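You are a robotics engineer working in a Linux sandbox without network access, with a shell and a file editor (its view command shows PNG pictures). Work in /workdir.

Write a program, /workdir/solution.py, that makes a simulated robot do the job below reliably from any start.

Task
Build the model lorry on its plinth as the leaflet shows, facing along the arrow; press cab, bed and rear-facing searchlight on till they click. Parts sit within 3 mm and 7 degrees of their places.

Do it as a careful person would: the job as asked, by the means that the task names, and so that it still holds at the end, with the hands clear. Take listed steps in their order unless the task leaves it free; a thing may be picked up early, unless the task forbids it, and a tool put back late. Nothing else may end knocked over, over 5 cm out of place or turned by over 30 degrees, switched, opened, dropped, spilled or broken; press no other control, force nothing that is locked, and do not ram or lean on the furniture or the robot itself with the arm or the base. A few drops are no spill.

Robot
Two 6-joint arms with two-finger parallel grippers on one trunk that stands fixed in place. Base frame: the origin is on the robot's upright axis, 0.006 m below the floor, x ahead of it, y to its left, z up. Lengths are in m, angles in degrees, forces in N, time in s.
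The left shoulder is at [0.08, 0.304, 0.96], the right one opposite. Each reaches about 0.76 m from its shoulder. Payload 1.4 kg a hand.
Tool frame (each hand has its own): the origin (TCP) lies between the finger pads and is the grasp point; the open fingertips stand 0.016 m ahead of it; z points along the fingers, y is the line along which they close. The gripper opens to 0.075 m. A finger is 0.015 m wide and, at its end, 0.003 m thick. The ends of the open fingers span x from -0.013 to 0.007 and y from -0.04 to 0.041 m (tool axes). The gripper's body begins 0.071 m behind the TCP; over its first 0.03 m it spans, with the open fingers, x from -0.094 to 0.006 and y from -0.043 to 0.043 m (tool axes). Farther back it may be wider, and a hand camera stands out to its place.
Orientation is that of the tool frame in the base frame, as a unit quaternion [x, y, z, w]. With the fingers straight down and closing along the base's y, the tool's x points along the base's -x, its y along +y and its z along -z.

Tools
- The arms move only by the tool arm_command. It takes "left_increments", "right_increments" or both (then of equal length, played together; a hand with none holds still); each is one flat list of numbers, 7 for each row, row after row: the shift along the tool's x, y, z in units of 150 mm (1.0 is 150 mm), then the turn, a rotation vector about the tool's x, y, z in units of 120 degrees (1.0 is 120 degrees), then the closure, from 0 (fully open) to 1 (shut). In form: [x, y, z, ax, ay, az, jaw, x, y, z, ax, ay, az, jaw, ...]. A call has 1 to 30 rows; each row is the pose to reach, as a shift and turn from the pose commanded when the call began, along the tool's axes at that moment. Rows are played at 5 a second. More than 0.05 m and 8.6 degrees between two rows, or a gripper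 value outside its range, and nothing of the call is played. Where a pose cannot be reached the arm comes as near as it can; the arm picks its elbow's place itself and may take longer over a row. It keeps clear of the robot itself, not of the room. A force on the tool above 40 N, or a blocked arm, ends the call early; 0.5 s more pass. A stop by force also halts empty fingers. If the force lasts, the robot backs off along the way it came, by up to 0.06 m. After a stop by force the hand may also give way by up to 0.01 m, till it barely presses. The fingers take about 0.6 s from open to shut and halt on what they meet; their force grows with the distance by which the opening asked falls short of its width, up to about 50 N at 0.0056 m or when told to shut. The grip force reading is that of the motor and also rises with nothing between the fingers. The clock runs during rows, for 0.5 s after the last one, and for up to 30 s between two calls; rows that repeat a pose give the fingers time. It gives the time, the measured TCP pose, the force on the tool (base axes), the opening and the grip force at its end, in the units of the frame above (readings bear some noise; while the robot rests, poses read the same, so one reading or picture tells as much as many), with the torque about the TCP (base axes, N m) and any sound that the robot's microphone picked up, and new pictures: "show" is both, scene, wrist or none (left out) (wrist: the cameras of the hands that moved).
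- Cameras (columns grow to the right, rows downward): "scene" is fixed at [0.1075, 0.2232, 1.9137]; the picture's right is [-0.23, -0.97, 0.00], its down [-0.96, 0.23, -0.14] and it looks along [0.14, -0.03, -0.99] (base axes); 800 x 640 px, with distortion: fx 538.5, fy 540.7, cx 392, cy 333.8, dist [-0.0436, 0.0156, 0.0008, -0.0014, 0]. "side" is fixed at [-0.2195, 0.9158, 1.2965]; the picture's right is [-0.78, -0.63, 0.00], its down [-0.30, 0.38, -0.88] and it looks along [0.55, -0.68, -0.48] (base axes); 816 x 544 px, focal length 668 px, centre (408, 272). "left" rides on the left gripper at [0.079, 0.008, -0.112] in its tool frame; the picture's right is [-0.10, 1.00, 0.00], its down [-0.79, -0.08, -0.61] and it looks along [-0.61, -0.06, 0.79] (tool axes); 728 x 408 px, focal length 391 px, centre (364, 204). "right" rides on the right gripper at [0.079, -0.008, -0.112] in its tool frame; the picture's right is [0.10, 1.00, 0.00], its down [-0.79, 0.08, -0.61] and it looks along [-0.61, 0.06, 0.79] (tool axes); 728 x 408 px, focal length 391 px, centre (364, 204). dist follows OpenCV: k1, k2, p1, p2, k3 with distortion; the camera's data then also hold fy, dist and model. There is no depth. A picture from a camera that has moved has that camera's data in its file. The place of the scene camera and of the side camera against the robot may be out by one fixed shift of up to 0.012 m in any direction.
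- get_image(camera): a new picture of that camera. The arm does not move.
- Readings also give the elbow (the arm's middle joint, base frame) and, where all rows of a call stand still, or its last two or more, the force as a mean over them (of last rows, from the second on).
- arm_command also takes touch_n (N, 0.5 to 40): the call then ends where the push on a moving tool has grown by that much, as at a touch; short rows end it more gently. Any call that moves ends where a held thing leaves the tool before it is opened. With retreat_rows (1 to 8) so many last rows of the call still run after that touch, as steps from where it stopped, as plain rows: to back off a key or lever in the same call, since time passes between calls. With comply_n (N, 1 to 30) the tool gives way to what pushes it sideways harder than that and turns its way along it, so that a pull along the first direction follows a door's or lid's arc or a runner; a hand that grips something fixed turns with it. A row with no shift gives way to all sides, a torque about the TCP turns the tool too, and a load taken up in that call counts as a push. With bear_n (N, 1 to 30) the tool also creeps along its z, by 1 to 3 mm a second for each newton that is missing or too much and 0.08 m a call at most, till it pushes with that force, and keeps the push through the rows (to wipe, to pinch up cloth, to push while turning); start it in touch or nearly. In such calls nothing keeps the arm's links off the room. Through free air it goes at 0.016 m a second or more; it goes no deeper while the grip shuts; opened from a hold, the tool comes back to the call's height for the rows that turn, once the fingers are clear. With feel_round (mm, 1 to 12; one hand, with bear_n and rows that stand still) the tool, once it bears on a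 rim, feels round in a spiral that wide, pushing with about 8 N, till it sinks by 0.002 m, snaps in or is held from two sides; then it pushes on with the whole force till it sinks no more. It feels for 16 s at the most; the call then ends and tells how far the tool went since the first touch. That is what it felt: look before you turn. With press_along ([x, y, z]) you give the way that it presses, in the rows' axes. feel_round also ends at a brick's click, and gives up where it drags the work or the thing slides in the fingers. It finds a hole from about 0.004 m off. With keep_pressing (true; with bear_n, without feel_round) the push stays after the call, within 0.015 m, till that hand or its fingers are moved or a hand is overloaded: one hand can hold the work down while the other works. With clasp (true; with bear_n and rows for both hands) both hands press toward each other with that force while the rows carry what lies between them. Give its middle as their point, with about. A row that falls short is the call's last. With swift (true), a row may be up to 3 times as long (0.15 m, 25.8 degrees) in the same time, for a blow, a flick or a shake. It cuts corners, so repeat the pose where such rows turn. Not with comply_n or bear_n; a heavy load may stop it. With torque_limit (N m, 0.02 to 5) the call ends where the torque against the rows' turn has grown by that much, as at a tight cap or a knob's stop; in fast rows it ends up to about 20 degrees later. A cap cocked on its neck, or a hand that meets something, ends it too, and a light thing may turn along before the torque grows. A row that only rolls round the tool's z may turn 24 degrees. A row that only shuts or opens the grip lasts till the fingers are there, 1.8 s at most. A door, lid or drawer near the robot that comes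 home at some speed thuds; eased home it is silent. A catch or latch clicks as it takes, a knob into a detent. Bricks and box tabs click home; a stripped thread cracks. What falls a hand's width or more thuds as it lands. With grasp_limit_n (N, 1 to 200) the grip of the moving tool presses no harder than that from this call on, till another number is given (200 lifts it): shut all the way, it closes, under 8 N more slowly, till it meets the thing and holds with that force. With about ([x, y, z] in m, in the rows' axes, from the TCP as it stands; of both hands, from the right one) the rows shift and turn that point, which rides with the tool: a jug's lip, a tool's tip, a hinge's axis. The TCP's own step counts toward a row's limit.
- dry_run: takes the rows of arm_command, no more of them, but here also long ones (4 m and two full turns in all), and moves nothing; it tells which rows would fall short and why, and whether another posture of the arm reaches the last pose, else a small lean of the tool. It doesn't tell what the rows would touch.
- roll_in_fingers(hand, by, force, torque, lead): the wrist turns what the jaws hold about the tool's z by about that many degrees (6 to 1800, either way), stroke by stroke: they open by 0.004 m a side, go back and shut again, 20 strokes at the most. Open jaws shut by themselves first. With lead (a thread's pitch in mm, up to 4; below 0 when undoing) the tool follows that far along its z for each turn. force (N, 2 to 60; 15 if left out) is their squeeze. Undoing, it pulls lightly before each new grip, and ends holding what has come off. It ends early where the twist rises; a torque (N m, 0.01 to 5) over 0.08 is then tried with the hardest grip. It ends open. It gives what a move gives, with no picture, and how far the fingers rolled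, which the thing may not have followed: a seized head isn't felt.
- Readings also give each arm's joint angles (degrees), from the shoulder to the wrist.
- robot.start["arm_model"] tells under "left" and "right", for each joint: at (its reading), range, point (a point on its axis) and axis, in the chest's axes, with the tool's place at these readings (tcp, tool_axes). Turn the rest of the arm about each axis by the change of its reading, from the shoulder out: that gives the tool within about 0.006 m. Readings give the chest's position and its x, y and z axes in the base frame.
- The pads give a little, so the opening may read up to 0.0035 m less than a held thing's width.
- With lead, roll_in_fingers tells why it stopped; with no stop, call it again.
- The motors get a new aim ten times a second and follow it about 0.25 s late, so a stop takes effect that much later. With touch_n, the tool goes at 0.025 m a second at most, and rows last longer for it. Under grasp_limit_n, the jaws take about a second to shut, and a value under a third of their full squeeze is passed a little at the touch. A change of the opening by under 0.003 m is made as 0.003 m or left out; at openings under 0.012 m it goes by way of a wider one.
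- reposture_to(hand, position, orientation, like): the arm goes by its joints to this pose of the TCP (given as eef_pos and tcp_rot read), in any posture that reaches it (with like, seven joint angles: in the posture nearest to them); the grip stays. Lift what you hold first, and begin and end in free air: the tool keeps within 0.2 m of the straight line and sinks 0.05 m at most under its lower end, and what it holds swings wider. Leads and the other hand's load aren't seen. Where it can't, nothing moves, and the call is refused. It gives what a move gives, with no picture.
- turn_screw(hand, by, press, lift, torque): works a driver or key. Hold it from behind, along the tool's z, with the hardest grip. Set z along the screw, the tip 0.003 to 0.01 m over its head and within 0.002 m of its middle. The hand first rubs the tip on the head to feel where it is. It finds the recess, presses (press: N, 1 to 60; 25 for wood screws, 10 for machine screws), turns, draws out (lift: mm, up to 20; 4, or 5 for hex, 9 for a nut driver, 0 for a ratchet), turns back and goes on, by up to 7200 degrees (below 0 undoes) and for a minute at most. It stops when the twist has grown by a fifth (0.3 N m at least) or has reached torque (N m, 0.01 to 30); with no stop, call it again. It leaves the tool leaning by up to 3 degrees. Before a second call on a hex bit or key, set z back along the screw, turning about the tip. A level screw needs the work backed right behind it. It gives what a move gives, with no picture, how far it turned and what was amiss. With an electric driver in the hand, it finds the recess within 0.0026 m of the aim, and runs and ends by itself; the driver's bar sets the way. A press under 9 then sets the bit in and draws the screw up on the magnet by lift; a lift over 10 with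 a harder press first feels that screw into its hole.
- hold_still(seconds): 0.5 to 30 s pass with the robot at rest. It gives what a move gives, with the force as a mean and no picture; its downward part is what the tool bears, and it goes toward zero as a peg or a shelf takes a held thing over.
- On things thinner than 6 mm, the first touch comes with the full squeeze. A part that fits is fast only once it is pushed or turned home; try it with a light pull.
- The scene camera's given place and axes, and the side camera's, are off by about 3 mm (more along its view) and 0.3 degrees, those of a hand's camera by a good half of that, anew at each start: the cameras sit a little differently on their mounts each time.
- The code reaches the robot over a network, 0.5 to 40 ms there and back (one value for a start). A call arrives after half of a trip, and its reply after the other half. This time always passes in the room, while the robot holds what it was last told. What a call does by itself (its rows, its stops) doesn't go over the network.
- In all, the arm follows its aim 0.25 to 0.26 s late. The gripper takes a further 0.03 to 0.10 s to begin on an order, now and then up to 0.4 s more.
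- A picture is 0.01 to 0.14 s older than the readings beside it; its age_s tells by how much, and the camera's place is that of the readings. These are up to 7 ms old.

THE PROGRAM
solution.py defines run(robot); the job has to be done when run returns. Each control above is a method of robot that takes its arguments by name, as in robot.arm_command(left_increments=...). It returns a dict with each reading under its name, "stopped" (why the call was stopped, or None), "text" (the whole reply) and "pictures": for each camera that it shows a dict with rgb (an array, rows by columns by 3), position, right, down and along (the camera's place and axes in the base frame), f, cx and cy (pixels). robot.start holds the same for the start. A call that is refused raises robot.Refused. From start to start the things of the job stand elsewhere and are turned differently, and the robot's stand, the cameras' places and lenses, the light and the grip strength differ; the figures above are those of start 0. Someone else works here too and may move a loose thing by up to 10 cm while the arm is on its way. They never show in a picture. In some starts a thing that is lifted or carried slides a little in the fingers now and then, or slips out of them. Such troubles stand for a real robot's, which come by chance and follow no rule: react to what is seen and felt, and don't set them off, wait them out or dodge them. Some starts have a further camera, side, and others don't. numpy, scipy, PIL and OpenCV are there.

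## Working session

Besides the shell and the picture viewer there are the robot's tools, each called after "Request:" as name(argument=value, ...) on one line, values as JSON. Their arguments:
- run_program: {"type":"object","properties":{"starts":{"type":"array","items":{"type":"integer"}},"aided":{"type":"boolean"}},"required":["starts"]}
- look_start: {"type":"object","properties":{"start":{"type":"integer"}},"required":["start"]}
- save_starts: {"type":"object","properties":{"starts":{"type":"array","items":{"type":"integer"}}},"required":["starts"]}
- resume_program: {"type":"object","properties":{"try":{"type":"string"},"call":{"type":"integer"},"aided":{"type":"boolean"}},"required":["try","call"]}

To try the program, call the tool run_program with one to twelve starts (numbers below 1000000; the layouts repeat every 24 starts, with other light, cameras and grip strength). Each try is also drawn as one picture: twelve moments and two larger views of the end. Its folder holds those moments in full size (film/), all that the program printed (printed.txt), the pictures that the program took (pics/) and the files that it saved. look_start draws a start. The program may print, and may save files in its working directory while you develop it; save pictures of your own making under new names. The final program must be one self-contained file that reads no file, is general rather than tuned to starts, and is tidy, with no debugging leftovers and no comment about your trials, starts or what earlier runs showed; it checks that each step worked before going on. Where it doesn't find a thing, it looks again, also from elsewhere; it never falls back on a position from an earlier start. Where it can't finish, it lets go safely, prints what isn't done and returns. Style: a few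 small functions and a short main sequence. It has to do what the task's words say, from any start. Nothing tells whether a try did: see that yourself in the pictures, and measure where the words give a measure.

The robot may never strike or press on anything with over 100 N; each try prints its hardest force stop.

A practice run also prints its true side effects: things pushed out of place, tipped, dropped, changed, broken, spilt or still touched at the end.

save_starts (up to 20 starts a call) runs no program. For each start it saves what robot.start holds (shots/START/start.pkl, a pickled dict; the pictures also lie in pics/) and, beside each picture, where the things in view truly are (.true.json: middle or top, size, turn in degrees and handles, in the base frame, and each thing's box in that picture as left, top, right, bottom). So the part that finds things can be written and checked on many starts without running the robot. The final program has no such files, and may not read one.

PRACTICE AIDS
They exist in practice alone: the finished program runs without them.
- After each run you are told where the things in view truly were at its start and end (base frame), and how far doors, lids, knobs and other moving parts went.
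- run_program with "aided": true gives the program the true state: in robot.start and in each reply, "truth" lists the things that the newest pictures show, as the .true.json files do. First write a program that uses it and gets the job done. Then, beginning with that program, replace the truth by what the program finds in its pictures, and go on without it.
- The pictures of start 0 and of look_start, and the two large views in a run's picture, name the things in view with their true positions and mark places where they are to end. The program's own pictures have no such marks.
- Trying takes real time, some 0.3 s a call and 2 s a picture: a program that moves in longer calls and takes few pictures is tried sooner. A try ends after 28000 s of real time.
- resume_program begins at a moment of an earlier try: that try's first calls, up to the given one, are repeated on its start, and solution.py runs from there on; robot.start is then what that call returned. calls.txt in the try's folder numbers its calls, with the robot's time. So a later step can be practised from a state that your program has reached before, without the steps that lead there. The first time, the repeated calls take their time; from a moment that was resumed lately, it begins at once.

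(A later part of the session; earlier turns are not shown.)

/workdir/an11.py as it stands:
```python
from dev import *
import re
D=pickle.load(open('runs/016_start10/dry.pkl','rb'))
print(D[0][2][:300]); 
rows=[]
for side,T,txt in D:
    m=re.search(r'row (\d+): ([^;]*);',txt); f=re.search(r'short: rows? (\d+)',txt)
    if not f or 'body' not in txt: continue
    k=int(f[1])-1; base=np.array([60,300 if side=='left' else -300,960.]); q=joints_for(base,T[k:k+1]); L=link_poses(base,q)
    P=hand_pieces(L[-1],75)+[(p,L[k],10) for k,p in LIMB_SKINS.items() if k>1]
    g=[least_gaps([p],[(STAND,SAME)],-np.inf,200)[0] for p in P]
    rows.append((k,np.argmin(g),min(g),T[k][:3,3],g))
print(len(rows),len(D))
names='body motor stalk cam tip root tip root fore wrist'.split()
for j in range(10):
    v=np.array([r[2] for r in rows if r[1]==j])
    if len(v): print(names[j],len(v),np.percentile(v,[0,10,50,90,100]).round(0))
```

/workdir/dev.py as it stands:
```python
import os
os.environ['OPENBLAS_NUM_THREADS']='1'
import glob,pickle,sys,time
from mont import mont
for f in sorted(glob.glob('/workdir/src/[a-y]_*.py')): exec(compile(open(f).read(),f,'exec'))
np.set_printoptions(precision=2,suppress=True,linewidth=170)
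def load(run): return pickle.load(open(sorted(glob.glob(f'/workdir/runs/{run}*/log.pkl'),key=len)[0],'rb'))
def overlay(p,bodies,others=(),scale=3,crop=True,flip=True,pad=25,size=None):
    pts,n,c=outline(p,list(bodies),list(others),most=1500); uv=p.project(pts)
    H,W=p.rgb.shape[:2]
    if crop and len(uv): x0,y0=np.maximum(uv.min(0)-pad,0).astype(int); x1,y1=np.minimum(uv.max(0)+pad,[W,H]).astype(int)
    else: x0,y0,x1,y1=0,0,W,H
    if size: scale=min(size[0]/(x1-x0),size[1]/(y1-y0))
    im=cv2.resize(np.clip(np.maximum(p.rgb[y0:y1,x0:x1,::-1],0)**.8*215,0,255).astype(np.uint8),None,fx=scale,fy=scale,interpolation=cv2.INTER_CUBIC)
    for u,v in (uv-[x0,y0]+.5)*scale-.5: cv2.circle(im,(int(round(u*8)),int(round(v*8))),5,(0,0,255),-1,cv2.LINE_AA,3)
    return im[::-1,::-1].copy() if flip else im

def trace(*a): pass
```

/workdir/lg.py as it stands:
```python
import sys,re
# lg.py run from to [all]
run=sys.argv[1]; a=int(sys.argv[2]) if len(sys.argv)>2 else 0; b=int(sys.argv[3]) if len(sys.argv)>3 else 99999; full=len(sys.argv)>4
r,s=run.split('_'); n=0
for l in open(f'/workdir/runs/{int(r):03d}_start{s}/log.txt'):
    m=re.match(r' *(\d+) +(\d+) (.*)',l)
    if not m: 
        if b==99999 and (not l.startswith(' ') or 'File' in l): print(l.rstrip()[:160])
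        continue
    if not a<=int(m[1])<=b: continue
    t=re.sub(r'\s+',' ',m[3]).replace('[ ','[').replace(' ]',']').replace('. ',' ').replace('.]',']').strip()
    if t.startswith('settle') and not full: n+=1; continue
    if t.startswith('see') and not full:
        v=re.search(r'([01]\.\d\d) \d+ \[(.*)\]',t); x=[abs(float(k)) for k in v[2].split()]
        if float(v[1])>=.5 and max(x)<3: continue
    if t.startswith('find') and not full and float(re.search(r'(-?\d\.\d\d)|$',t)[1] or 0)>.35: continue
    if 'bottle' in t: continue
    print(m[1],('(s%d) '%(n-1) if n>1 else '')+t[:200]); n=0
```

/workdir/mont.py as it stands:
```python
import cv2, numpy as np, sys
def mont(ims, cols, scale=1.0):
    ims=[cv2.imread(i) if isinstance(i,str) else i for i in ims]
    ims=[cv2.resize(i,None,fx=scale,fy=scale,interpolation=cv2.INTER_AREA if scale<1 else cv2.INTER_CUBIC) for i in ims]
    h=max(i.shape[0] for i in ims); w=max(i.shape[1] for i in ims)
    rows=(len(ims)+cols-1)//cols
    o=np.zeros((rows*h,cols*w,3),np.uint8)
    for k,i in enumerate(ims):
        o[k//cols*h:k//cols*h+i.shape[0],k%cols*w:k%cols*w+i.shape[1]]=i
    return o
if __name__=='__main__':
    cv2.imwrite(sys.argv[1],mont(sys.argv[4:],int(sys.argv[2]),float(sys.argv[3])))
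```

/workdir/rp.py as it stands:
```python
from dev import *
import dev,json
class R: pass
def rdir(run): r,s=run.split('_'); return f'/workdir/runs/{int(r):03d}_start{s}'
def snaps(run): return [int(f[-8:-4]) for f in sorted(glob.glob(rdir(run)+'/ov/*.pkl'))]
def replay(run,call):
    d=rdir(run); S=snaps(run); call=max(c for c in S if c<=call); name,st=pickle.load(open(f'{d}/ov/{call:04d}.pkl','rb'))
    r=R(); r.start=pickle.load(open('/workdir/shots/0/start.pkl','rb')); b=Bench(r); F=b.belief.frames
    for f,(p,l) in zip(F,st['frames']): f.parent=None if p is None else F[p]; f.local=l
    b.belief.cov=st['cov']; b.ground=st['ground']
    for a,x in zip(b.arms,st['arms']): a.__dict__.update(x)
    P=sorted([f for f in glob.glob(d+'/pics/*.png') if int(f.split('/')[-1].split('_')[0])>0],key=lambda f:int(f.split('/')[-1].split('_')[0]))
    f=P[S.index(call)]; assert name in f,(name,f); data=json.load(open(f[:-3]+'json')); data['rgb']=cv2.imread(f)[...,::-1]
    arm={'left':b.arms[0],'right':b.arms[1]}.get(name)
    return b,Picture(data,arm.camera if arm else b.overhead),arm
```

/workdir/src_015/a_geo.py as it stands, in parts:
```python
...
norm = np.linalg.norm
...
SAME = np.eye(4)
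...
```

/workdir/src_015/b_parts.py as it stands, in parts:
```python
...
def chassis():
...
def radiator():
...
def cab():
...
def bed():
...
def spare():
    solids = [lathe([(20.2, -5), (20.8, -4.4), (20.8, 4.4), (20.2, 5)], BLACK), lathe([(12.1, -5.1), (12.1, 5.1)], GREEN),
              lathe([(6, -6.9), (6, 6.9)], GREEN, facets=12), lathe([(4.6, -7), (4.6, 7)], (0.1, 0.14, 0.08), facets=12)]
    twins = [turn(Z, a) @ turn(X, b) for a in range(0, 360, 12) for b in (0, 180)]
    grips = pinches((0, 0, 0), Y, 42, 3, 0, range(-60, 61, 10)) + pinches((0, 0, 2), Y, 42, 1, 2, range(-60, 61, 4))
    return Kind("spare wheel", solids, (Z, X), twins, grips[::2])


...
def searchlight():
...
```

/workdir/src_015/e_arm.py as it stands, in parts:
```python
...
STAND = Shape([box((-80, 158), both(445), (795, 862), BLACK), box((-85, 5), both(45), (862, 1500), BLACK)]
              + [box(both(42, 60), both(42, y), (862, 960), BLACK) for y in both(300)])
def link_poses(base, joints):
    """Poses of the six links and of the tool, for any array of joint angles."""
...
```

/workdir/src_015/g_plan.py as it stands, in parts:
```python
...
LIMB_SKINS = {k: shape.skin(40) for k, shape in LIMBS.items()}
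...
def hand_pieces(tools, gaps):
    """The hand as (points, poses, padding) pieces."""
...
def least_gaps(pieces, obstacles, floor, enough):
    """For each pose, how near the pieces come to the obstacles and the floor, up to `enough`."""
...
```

```bash
cd /workdir && python3 lg.py 15_9 436 486 all | cut -c1-110 | head -80; cat fp.py | head -20
```

```text
439 see r radiator 0.64 284 [-0.2 0.1 0.1 0.1 0.1 -0]
439 see r chassis 0.95 52 [-0.2 0.6 0.4 0 -0 0]
440 see l chassis 0.49 493 [0.9 0.5 0.5 -0 -0 0]
440 see l radiator 0.72 610 [0.1 -0.5 -0.3 -0.9 0.3 -0]
442 see r radiator 0.69 193 [-0.1 0.1 -0.1 -0.1 -0 0]
442 see r chassis 0.75 142 [-0.2 -0.4 -0.4 -0.1 -0 0]
443 see l chassis 0.57 433 [0.3 0.1 0.3 -0 -0.1 -0]
443 see l radiator 0.61 505 [0.3 -0 -0 -0.2 0.1 -0.1]
443 settle [-0.8 -0.1 1.5 -0.3 -0.4 0.2]
444 settle [-0.5 0 -0.5 -0.1 -0.3 0]
445 see r radiator 0.67 214 [-0.1 0.1 -0 -0 -0 0]
445 see r chassis 0.79 122 [0 0.1 0.1 0 -0 -0]
446 see l chassis 0.56 442 [0 0.1 0.2 -0 -0 0]
446 see l radiator 0.65 528 [0 -0.2 -0.1 -0.2 0.1 -0]
446 settle [-5.7 0.1 -1.1 -0.1 -0.4 0]
447 settle [-1.8 -2.5 -0.3 -0.5 -0.3 -0.1]
448 settle [-1.5 -0.3 -0.2 -0.5 -0.3 -0]
449 settle [0.8 -1.4 0.2 -0.4 -0.5 -0.3]
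450 settle [0.8 -1 0.3 -0.3 -0.4 -0.3]
451 settle [-1.5 1.5 0.1 -0.2 -0.3 -0.3]
452 settle [-1.8 1.7 0 -0.2 -0.3 -0.3]
453 settle [-0.7 0.7 0.7 -0.3 -0.4 -0.3]
454 settle [1.1 -1.2 0.2 -0.4 -0.5 -0.3]
455 settle [-0.1 0 0.1 -0.3 -0.4 -0.3]
456 see r radiator 0.67 210 [-0 0.1 -0 -0 -0 0]
456 see r chassis 0.70 156 [-0.3 -0.1 0 -0 0.1 0]
457 see l chassis 0.60 432 [0 0.2 0.2 -0 -0 -0]
457 see l radiator 0.64 512 [0.2 0.1 -0.2 -0.2 0.1 -0]
457 settle [-0.6 0.6 0.1 -0.3 -0.4 -0.3]
458 settle [0.8 -1.5 0.9 -0.5 -0.5 -0]
459 settle [1 -1.5 1 -0.5 -0.6 -0]
460 settle [0.7 -0.4 1.1 -0.4 -0.5 -0.2]
461 settle [0.8 -0.6 0.9 -0.4 -0.5 -0.1]
462 settle [-2.6 2.9 -1.1 -0.2 -0.3 -0.1]
463 settle [0 -0 -0.6 -0.4 -0.5 -0.1]
464 see r radiator 0.71 214 [-0 0.1 0 -0 -0 0]
464 see r chassis 0.71 141 [0.5 0.1 0 0 -0 -0]
465 see l chassis 0.59 445 [-0.1 0.1 0.1 -0 -0 0]
465 see l radiator 0.66 521 [-0.1 -0.4 -0.1 -0.2 0.1 -0]
465 settle [0.7 -0.7 -0.6 -0.4 -0.6 -0.1]
466 settle [1.3 -1.3 -0.1 -0.4 -0.6 -0.1]
467 settle [-0.2 0.2 -0.4 -0.3 -0.5 -0.1]
468 see r radiator 0.70 212 [-0 0.1 -0 -0 -0 0]
468 see r chassis 0.71 147 [-0.2 -0.1 0.1 -0 0 0]
469 see l chassis 0.60 436 [0.1 0.2 0.1 -0 -0 -0]
469 see l radiator 0.64 521 [0.2 0.1 -0.1 -0.1 0.1 -0]
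469 settle [-0.6 0.7 -0.4 -0.3 -0.5 -0.1]
470 settle [-0.9 1 -0.5 -0.3 -0.5 -0.1]
471 settle [0.1 -0 -0.2 -0.4 -0.6 -0.1]
471 hover [0.9 -0.8 12.1 0.8 1.3 0.2]
472 sunk [0.6 -0.4 11.8 0.8 1.4 0.2]
473 shaken [1.4 3 8.6 1.8 1.1 0.2]
474 see r radiator 0.64 196 [-0 0.1 0 -0 -0 0]
474 see r chassis 0.77 153 [0.1 -0.3 -0.1 -0 0 -0]
475 see l chassis 0.61 413 [-0 0.2 0.1 -0 0 -0]
475 see l radiator 0.61 517 [0.1 0.1 -0 -0 0 -0]
475 LOWERED radiator 0 [1.8 3.2 8.7 1.8 1.1 0.2]
477 see r radiator 0.65 186 [-0 0.1 0 -0 -0 -0]
477 see r chassis 0.76 154 [-0.2 0.2 -0.2 0 0.1 0]
478 see l chassis 0.67 385 [0 0.2 0.1 -0 0 -0]
478 see l radiator 0.62 516 [0.1 -0.4 0.1 -0.1 0 -0.1]
478 settle [1.8 -6.9 1.4 -0.3 -0.3 -0.1]
479 settle [-0.1 -0.1 0.6 0.1 -0.1 0.1]
480 see r radiator 0.72 191 [-0 0.1 -0.1 -0 -0 0]
480 see r chassis 0.77 153 [-0 -0.2 0 0 0 -0]
481 see l chassis 0.60 448 [-0 0.2 0.1 -0 -0 -0]
481 see l radiator 0.65 508 [0.1 0 -0.1 -0 0 -0]
481 settle [-0.4 -0.1 0.6 0.1 -0.1 0.1]
481 hover [0.9 -0.4 10.4 -0.2 0.3 -0.2]
482 sunk [0.8 -0.4 10.7 -0.2 0.3 -0.1]
483 shaken [0.5 0.4 6.9 0.3 0.5 -0.4]
484 see r radiator 0.67 176 [-0 0.1 -0 -0 -0 0]
484 see r chassis 0.75 167 [0.3 -0 -0 0 -0 0]
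485 see l chassis 0.58 444 [0 0.3 0.1 -0 0 0.1]
485 see l radiator 0.61 498 [-0.1 -0.1 -0 -0 0 -0]
485 LOWERED radiator 1 [0.3 0.5 6.9 0.3 0.6 -0.5]
from rp import *
# fp.py cols scale run:calls   full pictures with the believed outlines (suffix n: none)
ims=[]
for a in sys.argv[3:]:
  run,cs=a.split(':')
  for c in cs.split(','):
    b,p,arm=replay(run,int(c.rstrip('n'))); B=[(t.shape,t.T) for t in b.things if t.parent and t.name!='leaflet']; O=b.bodies(b.things)
    if c.endswith('n'): B=[(B[0][0],shift(0,0,-5000))]
    im=overlay(p,B,O,scale=float(sys.argv[2]),crop=False,flip=bool(arm) and p.T[2,1]>0); cv2.putText(im,'%s %s %s'%(run,c,arm.side if arm else ''),(2,14),0,.5,(255,0,0),2); ims.append(im)
cv2.imwrite('v/a.png',mont(ims,int(sys.argv[1])))
```

```bash
cd /workdir && sed -i 's/if not f or/if not f or int(f[1])<2 or/' an11.py && python3 an11.py | tail -n +2; cat > an12.py <<'E'
from dev import *
names='body motor stalk cam tip root tip root fore wrist'.split()
for run,cs in (('10',(202,204,210,229,232,233)),('11',(513,514,543))):
    M=[m for m in pickle.load(open(f'runs/015_start{run}/data.pkl','rb')) if isinstance(m[0],int)]
    for m in M:
        if m[0] in cs:
            base=np.array([60,300 if m[1]=='left' else -300,960.]); o=[]
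            for q in (m[2],m[3]):
                L=link_poses(base,q[None]); P=hand_pieces(L[-1],m[7])+[(p,L[k],10) for k,p in LIMB_SKINS.items() if k>1]
                g=[least_gaps([p],[(STAND,SAME)],-np.inf,200)[0] for p in P]; o.append((names[np.argmin(g)],round(min(g))))
            print(run,m[0],o,np.degrees(m[3]).round(),L[-1][0,:3,3].round(),L[-1][0,:3,0].round(1))
E
python3 an12.py; python3 lg.py 15_13 1229 1262 all | grep -v "settle\|hover\|sunk" | cut -c1-130 | tail -22; python3 lg.py 15_18 20 60 | head -5 | cut -c1-130;  python3 lg.py 15_18 493 530 | cut -c1-130
```

```text
32 260
cam 7 [-10.  -8.  -4.  -2.  -2.]
tip 5 [-0. -0.  1.  2.  3.]
root 5 [-1. -1. -1.  0.  1.]
tip 7 [-2. -1.  1.  3.  4.]
root 8 [-3. -2. -1.  1.  2.]
10 202 [('root', 11), ('root', 12)] [ 53.  10. 134.  44.  11. -42.] [224. 417. 830.] [ 0.1 -1.   0.2]
10 204 [('root', 4), ('root', 5)] [ 49.  23. 142.  23.  11. -46.] [226. 399. 759.] [ 0.1 -1.   0.2]
10 210 [('root', 4), ('root', 6)] [ 49.  23. 142.  24.  11. -46.] [227. 400. 759.] [ 0.1 -1.   0.2]
10 229 [('tip', 26), ('root', 18)] [ 52.  10. 133.  44.  10. -42.] [229. 422. 832.] [ 0.1 -1.   0.2]
10 232 [('root', 6), ('root', 3)] [ 50.  20. 142.  25.  11. -45.] [225. 401. 767.] [ 0.1 -1.   0.2]
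10 233 [('root', 6), ('root', 4)] [ 50.  19. 142.  26.  11. -45.] [226. 402. 771.] [ 0.1 -1.   0.2]
11 513 [('root', 26), ('root', 22)] [-63.  33.  98.  70. -20.  40.] [261.  89. 876.] [0.2 0.8 0.5]
11 514 [('root', 6), ('root', 12)] [-63.  39. 102.  59. -20.  39.] [262.  86. 818.] [0.2 0.9 0.5]
11 543 [('root', 9), ('root', 11)] [-63.  39. 102.  59. -19.  40.] [261.  86. 816.] [0.2 0.9 0.4]
1229 see l searchlight 0.55 277 [0.2 -1.1 0.6 0.1 0 -0]
1229 LOWERED searchlight 6 [1.1 0.6 7.4 1.1 -0.3 0.3]
1229 TROUBLE the searchlight does not go in
1233 see r searchlight 0.54 716 [0.1 0.1 0.1 0 -0 -0]
1235 see r searchlight 0.54 721 [0.1 0.1 0.1 0.1 -0 -0]
1239 see r searchlight 0.51 721 [0 0 -0 -0 0 -0]
1241 see r searchlight 0.54 718 [0 0 -0 -0 0 -0]
1241 LOWERED searchlight 0 [-0.8 -0.7 -2.3 -0.4 0.4 0.4]
1252 find l searchlight 0.23 0.22 0.12 [363.3 227.7 744] [-0 0 1]
1252 find l searchlight 0.23 0.23 0.23 [351 219 754.9] [0.9 -0 0.4]
1252 see l searchlight 0.26 213 [0.4 -0.2 -0 0 0.1 -0.2]
1254 find l searchlight 0.25 0.18 0.17 [369.2 200.4 754.2] [0.9 0 0.4]
1254 find l searchlight 0.25 0.21 0.20 [369.2 200.4 754.2] [0.9 0 0.4]
1254 see l searchlight 0.30 222 [-0.9 0.6 -0.4 -0.4 0 -1.9]
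1254 TROUBLE the searchlight is not where it was
1259 find l searchlight 0.25 0.23 0.19 [351.5 220.1 754.4] [0.9 -0 0.4]
1259 find l searchlight 0.25 0.23 0.23 [351.5 220.1 754.4] [0.9 -0 0.4]
1259 see l searchlight 0.21 201 [0.2 -0.2 -0.1 -0.1 0.2 0.9]
1261 find l searchlight 0.23 0.19 0.17 [366.8 200.4 754.3] [0.9 -0 0.4]
1261 find l searchlight 0.23 0.21 0.20 [366.8 200.4 754.3] [0.9 -0 0.4]
1261 see l searchlight 0.28 200 [-0.4 0.1 0.2 0.1 -0.2 -1]
1261 TROUBLE the searchlight is not where it was
21 see r plinth 0.92 1288 [4.4 3.7 1.1 0.4 -4 2.5]
24 see r plinth 0.89 1080 [-6.1 7.1 4.2 1.1 0 0]
31 calibrated right [-0.2 0 0.4 1.2 -0.4 3.6] [5.6 -0.3 -0.8 -0.3 -0.8 -0.2] 738.84 [502 -28.6 751.8]
47 PLAN axle 6.1 [('l', 12, 30)]
50 see l axle 0.97 306 [-1.3 -3 -0.7 -0.3 -0.1 -0.3]
493 PLACED bed [[True, True], [True, True]] lorry [-1 1.9 0] [-1.2 0 -0.7 0.1 -0.2 -0.2]
500 TROUBLE no way to bring the spare wheel to its place
506 TROUBLE no way to bring the spare wheel to its place
512 TROUBLE no way to bring the spare wheel to its place
518 PLAN spare wheel 18.0 [('r', 42, 52)]
530 (s3) see r spare wheel 0.36 283 [-0.8 0.2 -0.4 0.1 -0 -0]
```

```bash
cd /workdir && cat crop.py | head -12; python3 fp.py 3 0.7 15_13:1241,1252n,1254n
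```

```text
from rp import *
# crop.py name x y z halfsize cols size run:calls   raw zoom about a point of a thing
ims=[]; name=sys.argv[1]; pt=[float(v) for v in sys.argv[2:5]]; h=float(sys.argv[5]); S=int(sys.argv[7])
for a in sys.argv[8:]:
  run,cs=a.split(':')
  for c in cs.split(','):
    b,p,a=replay(run,int(c)); T=b.all(name); t=([t for t in T if t.parent in b.arms] or T)[0]; q=apply(t.T,pt); uv=p.project(q); r=h*p.f[0]/apply(inv(p.T),q)[2]
    up=p.project(q+Z)-uv; up/=norm(up); M=np.array([[-up[1],-up[0]],[up[0],-up[1]]])*2*r/S
    im=cv2.warpAffine(np.clip(np.maximum(p.rgb[...,::-1],0)**.6*235,0,255).astype(np.uint8),np.c_[M,uv-M@[S/2,S*.35]],(S,int(S*.7)),flags=cv2.INTER_CUBIC|cv2.WARP_INVERSE_MAP)
    cv2.putText(im,'%s %s'%(run,c),(2,14),0,.5,(255,0,0),2); ims.append(im)
cv2.imwrite('v/a.png',mont(ims,int(sys.argv[6])))
```

View /workdir/v/a.png

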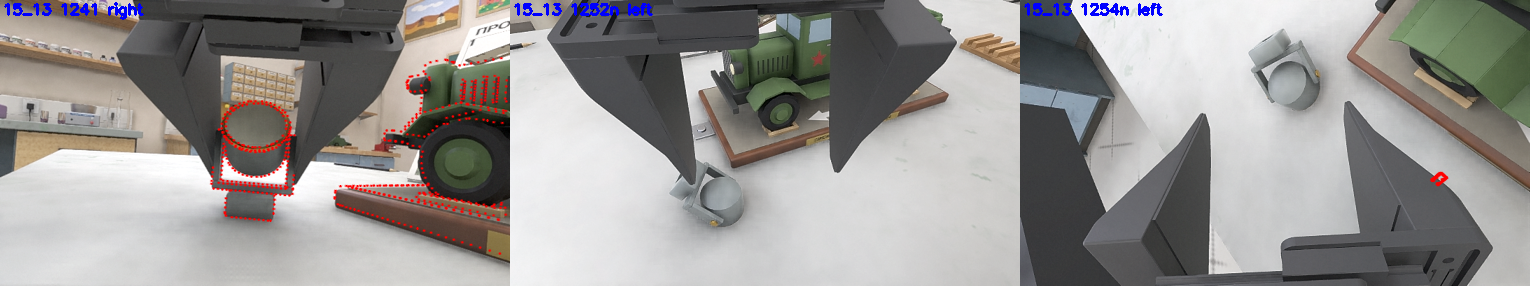

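```bash
cd /workdir && cat rp.py; sed -n '/^class Search/,/^class LeafletSearch/p' src/c_vision.py
```

```text
from dev import *
import dev,json
class R: pass
def rdir(run): r,s=run.split('_'); return f'/workdir/runs/{int(r):03d}_start{s}'
def snaps(run): return [int(f[-8:-4]) for f in sorted(glob.glob(rdir(run)+'/ov/*.pkl'))]
def replay(run,call):
    d=rdir(run); S=snaps(run); call=max(c for c in S if c<=call); name,st=pickle.load(open(f'{d}/ov/{call:04d}.pkl','rb'))
    r=R(); r.start=pickle.load(open('/workdir/shots/0/start.pkl','rb')); b=Bench(r); F=b.belief.frames
    for f,(p,l) in zip(F,st['frames']): f.parent=None if p is None else F[p]; f.local=l
    b.belief.cov=st['cov']; b.ground=st['ground']
    for a,x in zip(b.arms,st['arms']): a.__dict__.update(x)
    P=sorted([f for f in glob.glob(d+'/pics/*.png') if int(f.split('/')[-1].split('_')[0])>0],key=lambda f:int(f.split('/')[-1].split('_')[0]))
    f=P[S.index(call)]; assert name in f,(name,f); data=json.load(open(f[:-3]+'json')); data['rgb']=cv2.imread(f)[...,::-1]
    arm={'left':b.arms[0],'right':b.arms[1]}.get(name)
    return b,Picture(data,arm.camera if arm else b.overhead),arm
class Search:
    """Matches the colours of a thing against a picture in which the other bodies are known."""

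    def __init__(self, picture, members, others):
        self.picture, self.members, self.others = picture, members, others
        height, width = picture.rgb.shape[:2]
        grid = np.stack(np.meshgrid(np.arange(1.5, width, 4), np.arange(1.5, height, 4)), -1)
        depth, colour, _ = cast(others, picture.eye, picture.rays(grid).reshape(-1, 3))
        known = np.c_[tone(colour), np.minimum(depth, 1e4)].reshape(*grid.shape[:2], 4).astype(np.float32)
        known = cv2.resize(known, (width, height), interpolation=cv2.INTER_NEAREST)
        tones = tone(cv2.blur(picture.rgb, (3, 3)))
        self.layers = tones, likeness(tones, known[..., :3]), known[..., 3].copy()

    def sight(self, points):
        """Column, row and distance of points."""
        return np.r_[self.picture.project(points).T, [norm(points - self.picture.eye, axis=1)]]

    def at(self, sights):
        """The tones seen there, how well the known bodies explain them, and whether the view is free."""
        u, v, distance = sights.astype(np.float32)
        seen, explained, depth = (cv2.remap(layer, u, v, cv2.INTER_NEAREST) for layer in self.layers)
        return seen, explained, depth > distance

    def pattern(self, T, count):
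        """Points on the thing and on a rim around it, its tones there, and weights that are negative on the rim."""
        bodies, eye = [(shape, T @ local) for shape, local in self.members], self.picture.eye
        corners = np.concatenate([apply(B, shape.hull.points) for shape, B in bodies]) - eye
        ahead = corners.mean(0) / norm(corners.mean(0))
        flat = corners / (corners @ ahead)[:, None] - ahead
        axes = np.linalg.svd(flat - flat.mean(0), full_matrices=False)[2][:2]
        low, high = (flat @ axes.T).min(0), (flat @ axes.T).max(0)
        step = np.sqrt(np.prod(high - low) / count)
        rim = max(1.5, 0.14 * np.sqrt(count))
        grid = np.stack(np.meshgrid(*[np.arange(a - rim * step, b + rim * step, step) for a, b in zip(low, high)]), -1)
        grid += np.random.default_rng(0).uniform(-0.35, 0.35, grid.shape) * step
        rays = (ahead + grid @ axes).reshape(-1, 3)
        rays /= norm(rays, axis=1)[:, None]
        depth, colour, which = cast(bodies, eye, rays)
        away, nearest = distance_transform_edt(which.reshape(grid.shape[:2]) < 0, return_indices=True)
        keep = away.ravel() <= rim
        nearest, on = np.ravel_multi_index(tuple(nearest), away.shape).ravel()[keep], which[keep] >= 0
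        tones = tone(colour[nearest])
        contrast = 1.05 - likeness(tones, tone(TABLE))
        return eye + rays[keep] * depth[nearest, None], tones, np.where(on, 0.6 / contrast[on].sum(), -0.4 / contrast[~on].sum())

    def sights(self, points, T, steps):
        points = np.r_[points, T[None, :3, 3]]
        here = self.sight(points)
        slide = np.stack([self.sight(points + axis) - here for axis in (X, Y, Z)], -1)
        motion = np.dstack([slide, np.cross(points - T[:3, 3], slide), here[..., None]])
        motion = (motion[:, :-1] - motion[:, -1:]).transpose(0, 2, 1)
        return np.c_[steps, np.ones(len(steps))] @ motion + self.sight(T[:3, 3] + steps[:, :3])[..., None]

    def scores(self, pattern, T, steps):
        """How well the pattern matches after each step; about 0 for no match, 1 at best."""
        points, tones, weights = pattern
        seen, explained, visible = self.at(self.sights(points, T, steps))
        return ((likeness(seen, tones) - explained) * visible) @ weights

    def polish(self, T):
        fit = Fit(self.picture, self.members, T, lying(2, 4), self.others)
        return fit.T, (0.4 + 0.6 * fit.score) * self.scores(self.pattern(fit.T, 900), fit.T, np.zeros((1, 6)))[0]

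    def climb(self, T, cov, tries=500):
        """The best pose within the uncertainty, and its score."""
        pattern, random = self.pattern(T, 260), np.random.default_rng(0)
        root = np.linalg.cholesky(cov + 1e-10 * np.eye(6)).T
        best = np.zeros((1, 6))
        for width in (1.2, 0.5, 0.25, 0.1):
            trials = np.r_[best, best[random.integers(len(best), size=tries)] + width * random.normal(size=(tries, 6))]
            scores = self.scores(pattern, T, trials @ root)
            order = np.argsort(0.002 * (trials ** 2).sum(1) - scores)
            best = trials[order[:8]]
        return nudged(T, best[0] @ root), scores[order[0]]

    def sweep(self, rest, spots, count):
        """The likeliest poses of a thing that lies as `rest` on one of the spots, turned any way."""
        tile = 0.45 * norm(spots.mean(0) - self.picture.eye)
        tiles = np.unique(((spots - spots.mean(0)) / tile).round(), axis=0, return_inverse=True)[1].ravel()
        found, size = [], self.members[0][0].hull.radius
        yaws = np.linspace(0, 360, int(max(18, size / 4)), endpoint=False)
        for some, yaw in itertools.product((spots[tiles == k] for k in range(tiles.max() + 1)), yaws):
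            T = shift(*some.mean(0)) @ turn(Z, yaw) @ rest
            scores = self.scores(self.pattern(T, max(70, size)), T, np.c_[some - some.mean(0), 0 * some])
            found += [(scores[k], yaw, some[k]) for k in np.argsort(-scores)[:12] if scores[k] > 0.05]
        kept = []
        for _, yaw, spot in sorted(found, key=lambda f: -f[0]):
            same_place = [abs((yaw - a + 180) % 360 - 180) for a, s in kept if norm(spot - s) < size]
            if len(same_place) < 5 and min(same_place, default=180) > 50:
                kept.append((yaw, spot))
            if len(kept) == count:
                break
        return [shift(*spot) @ turn(Z, yaw) @ rest for yaw, spot in kept]


class LeafletSearch(Search):
```

```bash
cd /workdir && cat > an13.py <<'E'
from dev import *
from scipy.spatial import Delaunay
for K in (searchlight(),radiator(),cab(),bed(),chassis(),spare()):
    vol=[(ConvexHull(s.points).volume,s.points.mean(0)) for s in K.shape.solids]; c=sum(v*p for v,p in vol)/sum(v for v,p in vol)
    P=K.shape.hull.points-c; U=np.random.default_rng(0).normal(size=(600,3)); U/=norm(U,axis=1)[:,None]
    for st in np.geomspace(.03,.0005,500):
        low=P[(U@P.T).argmin(1)]; g=low-U*(U*low).sum(1)[:,None]; U=U+st*g/(norm(g,axis=1)[:,None]+1e-9); U/=norm(U,axis=1)[:,None]
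    out=[]
    while len(U):
        m=U@U[0]>.99; out.append((m.sum()//6,tuple(U[m].mean(0).round(2).tolist()))); U=U[~m]
    print(K.name,[o for o in sorted(out)[::-1] if o[0]>=1])
E
python3 an13.py
```

```text
searchlight [(np.int64(18), (-0.99, -0.0, 0.12)), (np.int64(12), (0.77, -0.0, -0.64)), (np.int64(8), (0.75, 0.65, 0.15)), (np.int64(8), (0.0, 1.0, 0.0)), (np.int64(7), (0.96, 0.0, 0.28)), (np.int64(7), (0.0, -1.0, 0.0)), (np.int64(4), (-0.56, 0.52, -0.64)), (np.int64(4), (-0.56, -0.52, -0.64)), (np.int64(3), (0.77, -0.62, 0.15)), (np.int64(3), (0.68, -0.73, 0.12)), (np.int64(3), (0.0, 0.0, 1.0)), (np.int64(3), (-0.95, -0.29, 0.07)), (np.int64(3), (-0.96, 0.25, 0.08)), (np.int64(2), (0.91, 0.37, 0.19)), (np.int64(2), (-0.89, 0.44, 0.06)), (np.int64(1), (0.91, -0.37, 0.19)), (np.int64(1), (-0.65, 0.16, -0.75)), (np.int64(1), (-0.89, -0.45, 0.06)), (np.int64(1), (-0.94, 0.34, 0.07))]
radiator [(np.int64(40), (1.0, 0.0, -0.0)), (np.int64(33), (-0.99, -0.0, 0.15)), (np.int64(10), (-1.0, 0.0, 0.02)), (np.int64(4), (0.0, 0.0, 1.0)), (np.int64(3), (-0.97, -0.0, -0.25)), (np.int64(2), (0.0, -0.91, 0.41)), (np.int64(1), (0.26, 0.0, 0.97)), (np.int64(1), (0.0, 0.91, 0.41))]
cab [(np.int64(24), (-1.0, -0.0, 0.07)), (np.int64(19), (1.0, -0.0, 0.02)), (np.int64(16), (0.0, 1.0, 0.01)), (np.int64(14), (0.0, 0.0, -1.0)), (np.int64(12), (0.0, -1.0, 0.01)), (np.int64(11), (0.0, 0.0, 1.0))]
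bed [(np.int64(44), (0.0, -0.0, 1.0)), (np.int64(28), (0.16, 0.0, -0.99)), (np.int64(8), (-1.0, -0.0, 0.02)), (np.int64(7), (0.0, 1.0, -0.0)), (np.int64(6), (-0.0, -1.0, 0.01)), (np.int64(2), (1.0, 0.0, 0.0))]
chassis [(np.int64(36), (0.01, 0.0, -1.0)), (np.int64(36), (0.0, 0.0, 1.0)), (np.int64(4), (0.11, 0.49, -0.86)), (np.int64(4), (0.0, 0.25, 0.97)), (np.int64(3), (0.09, -0.35, -0.93)), (np.int64(3), (0.0, -0.24, 0.97)), (np.int64(2), (0.11, -0.53, -0.84)), (np.int64(2), (0.09, 0.32, -0.94)), (np.int64(1), (0.13, -0.75, -0.65))]
spare wheel [(np.int64(41), (-0.0, -0.0, -1.0)), (np.int64(39), (-0.0, -0.0, 1.0)), (np.int64(2), (-0.16, 0.99, 0.0)), (np.int64(1), (0.71, 0.71, 0.0)), (np.int64(1), (0.16, 0.99, -0.0)), (np.int64(1), (-0.16, -0.99, 0.0)), (np.int64(1), (-0.45, -0.89, -0.0)), (np.int64(1), (-0.71, -0.71, 0.0)), (np.int64(1), (-0.89, 0.45, 0.0)), (np.int64(1), (-0.89, -0.45, 0.0)), (np.int64(1), (-0.99, 0.16, 0.0)), (np.int64(1), (-0.99, -0.16, -0.0))]
```

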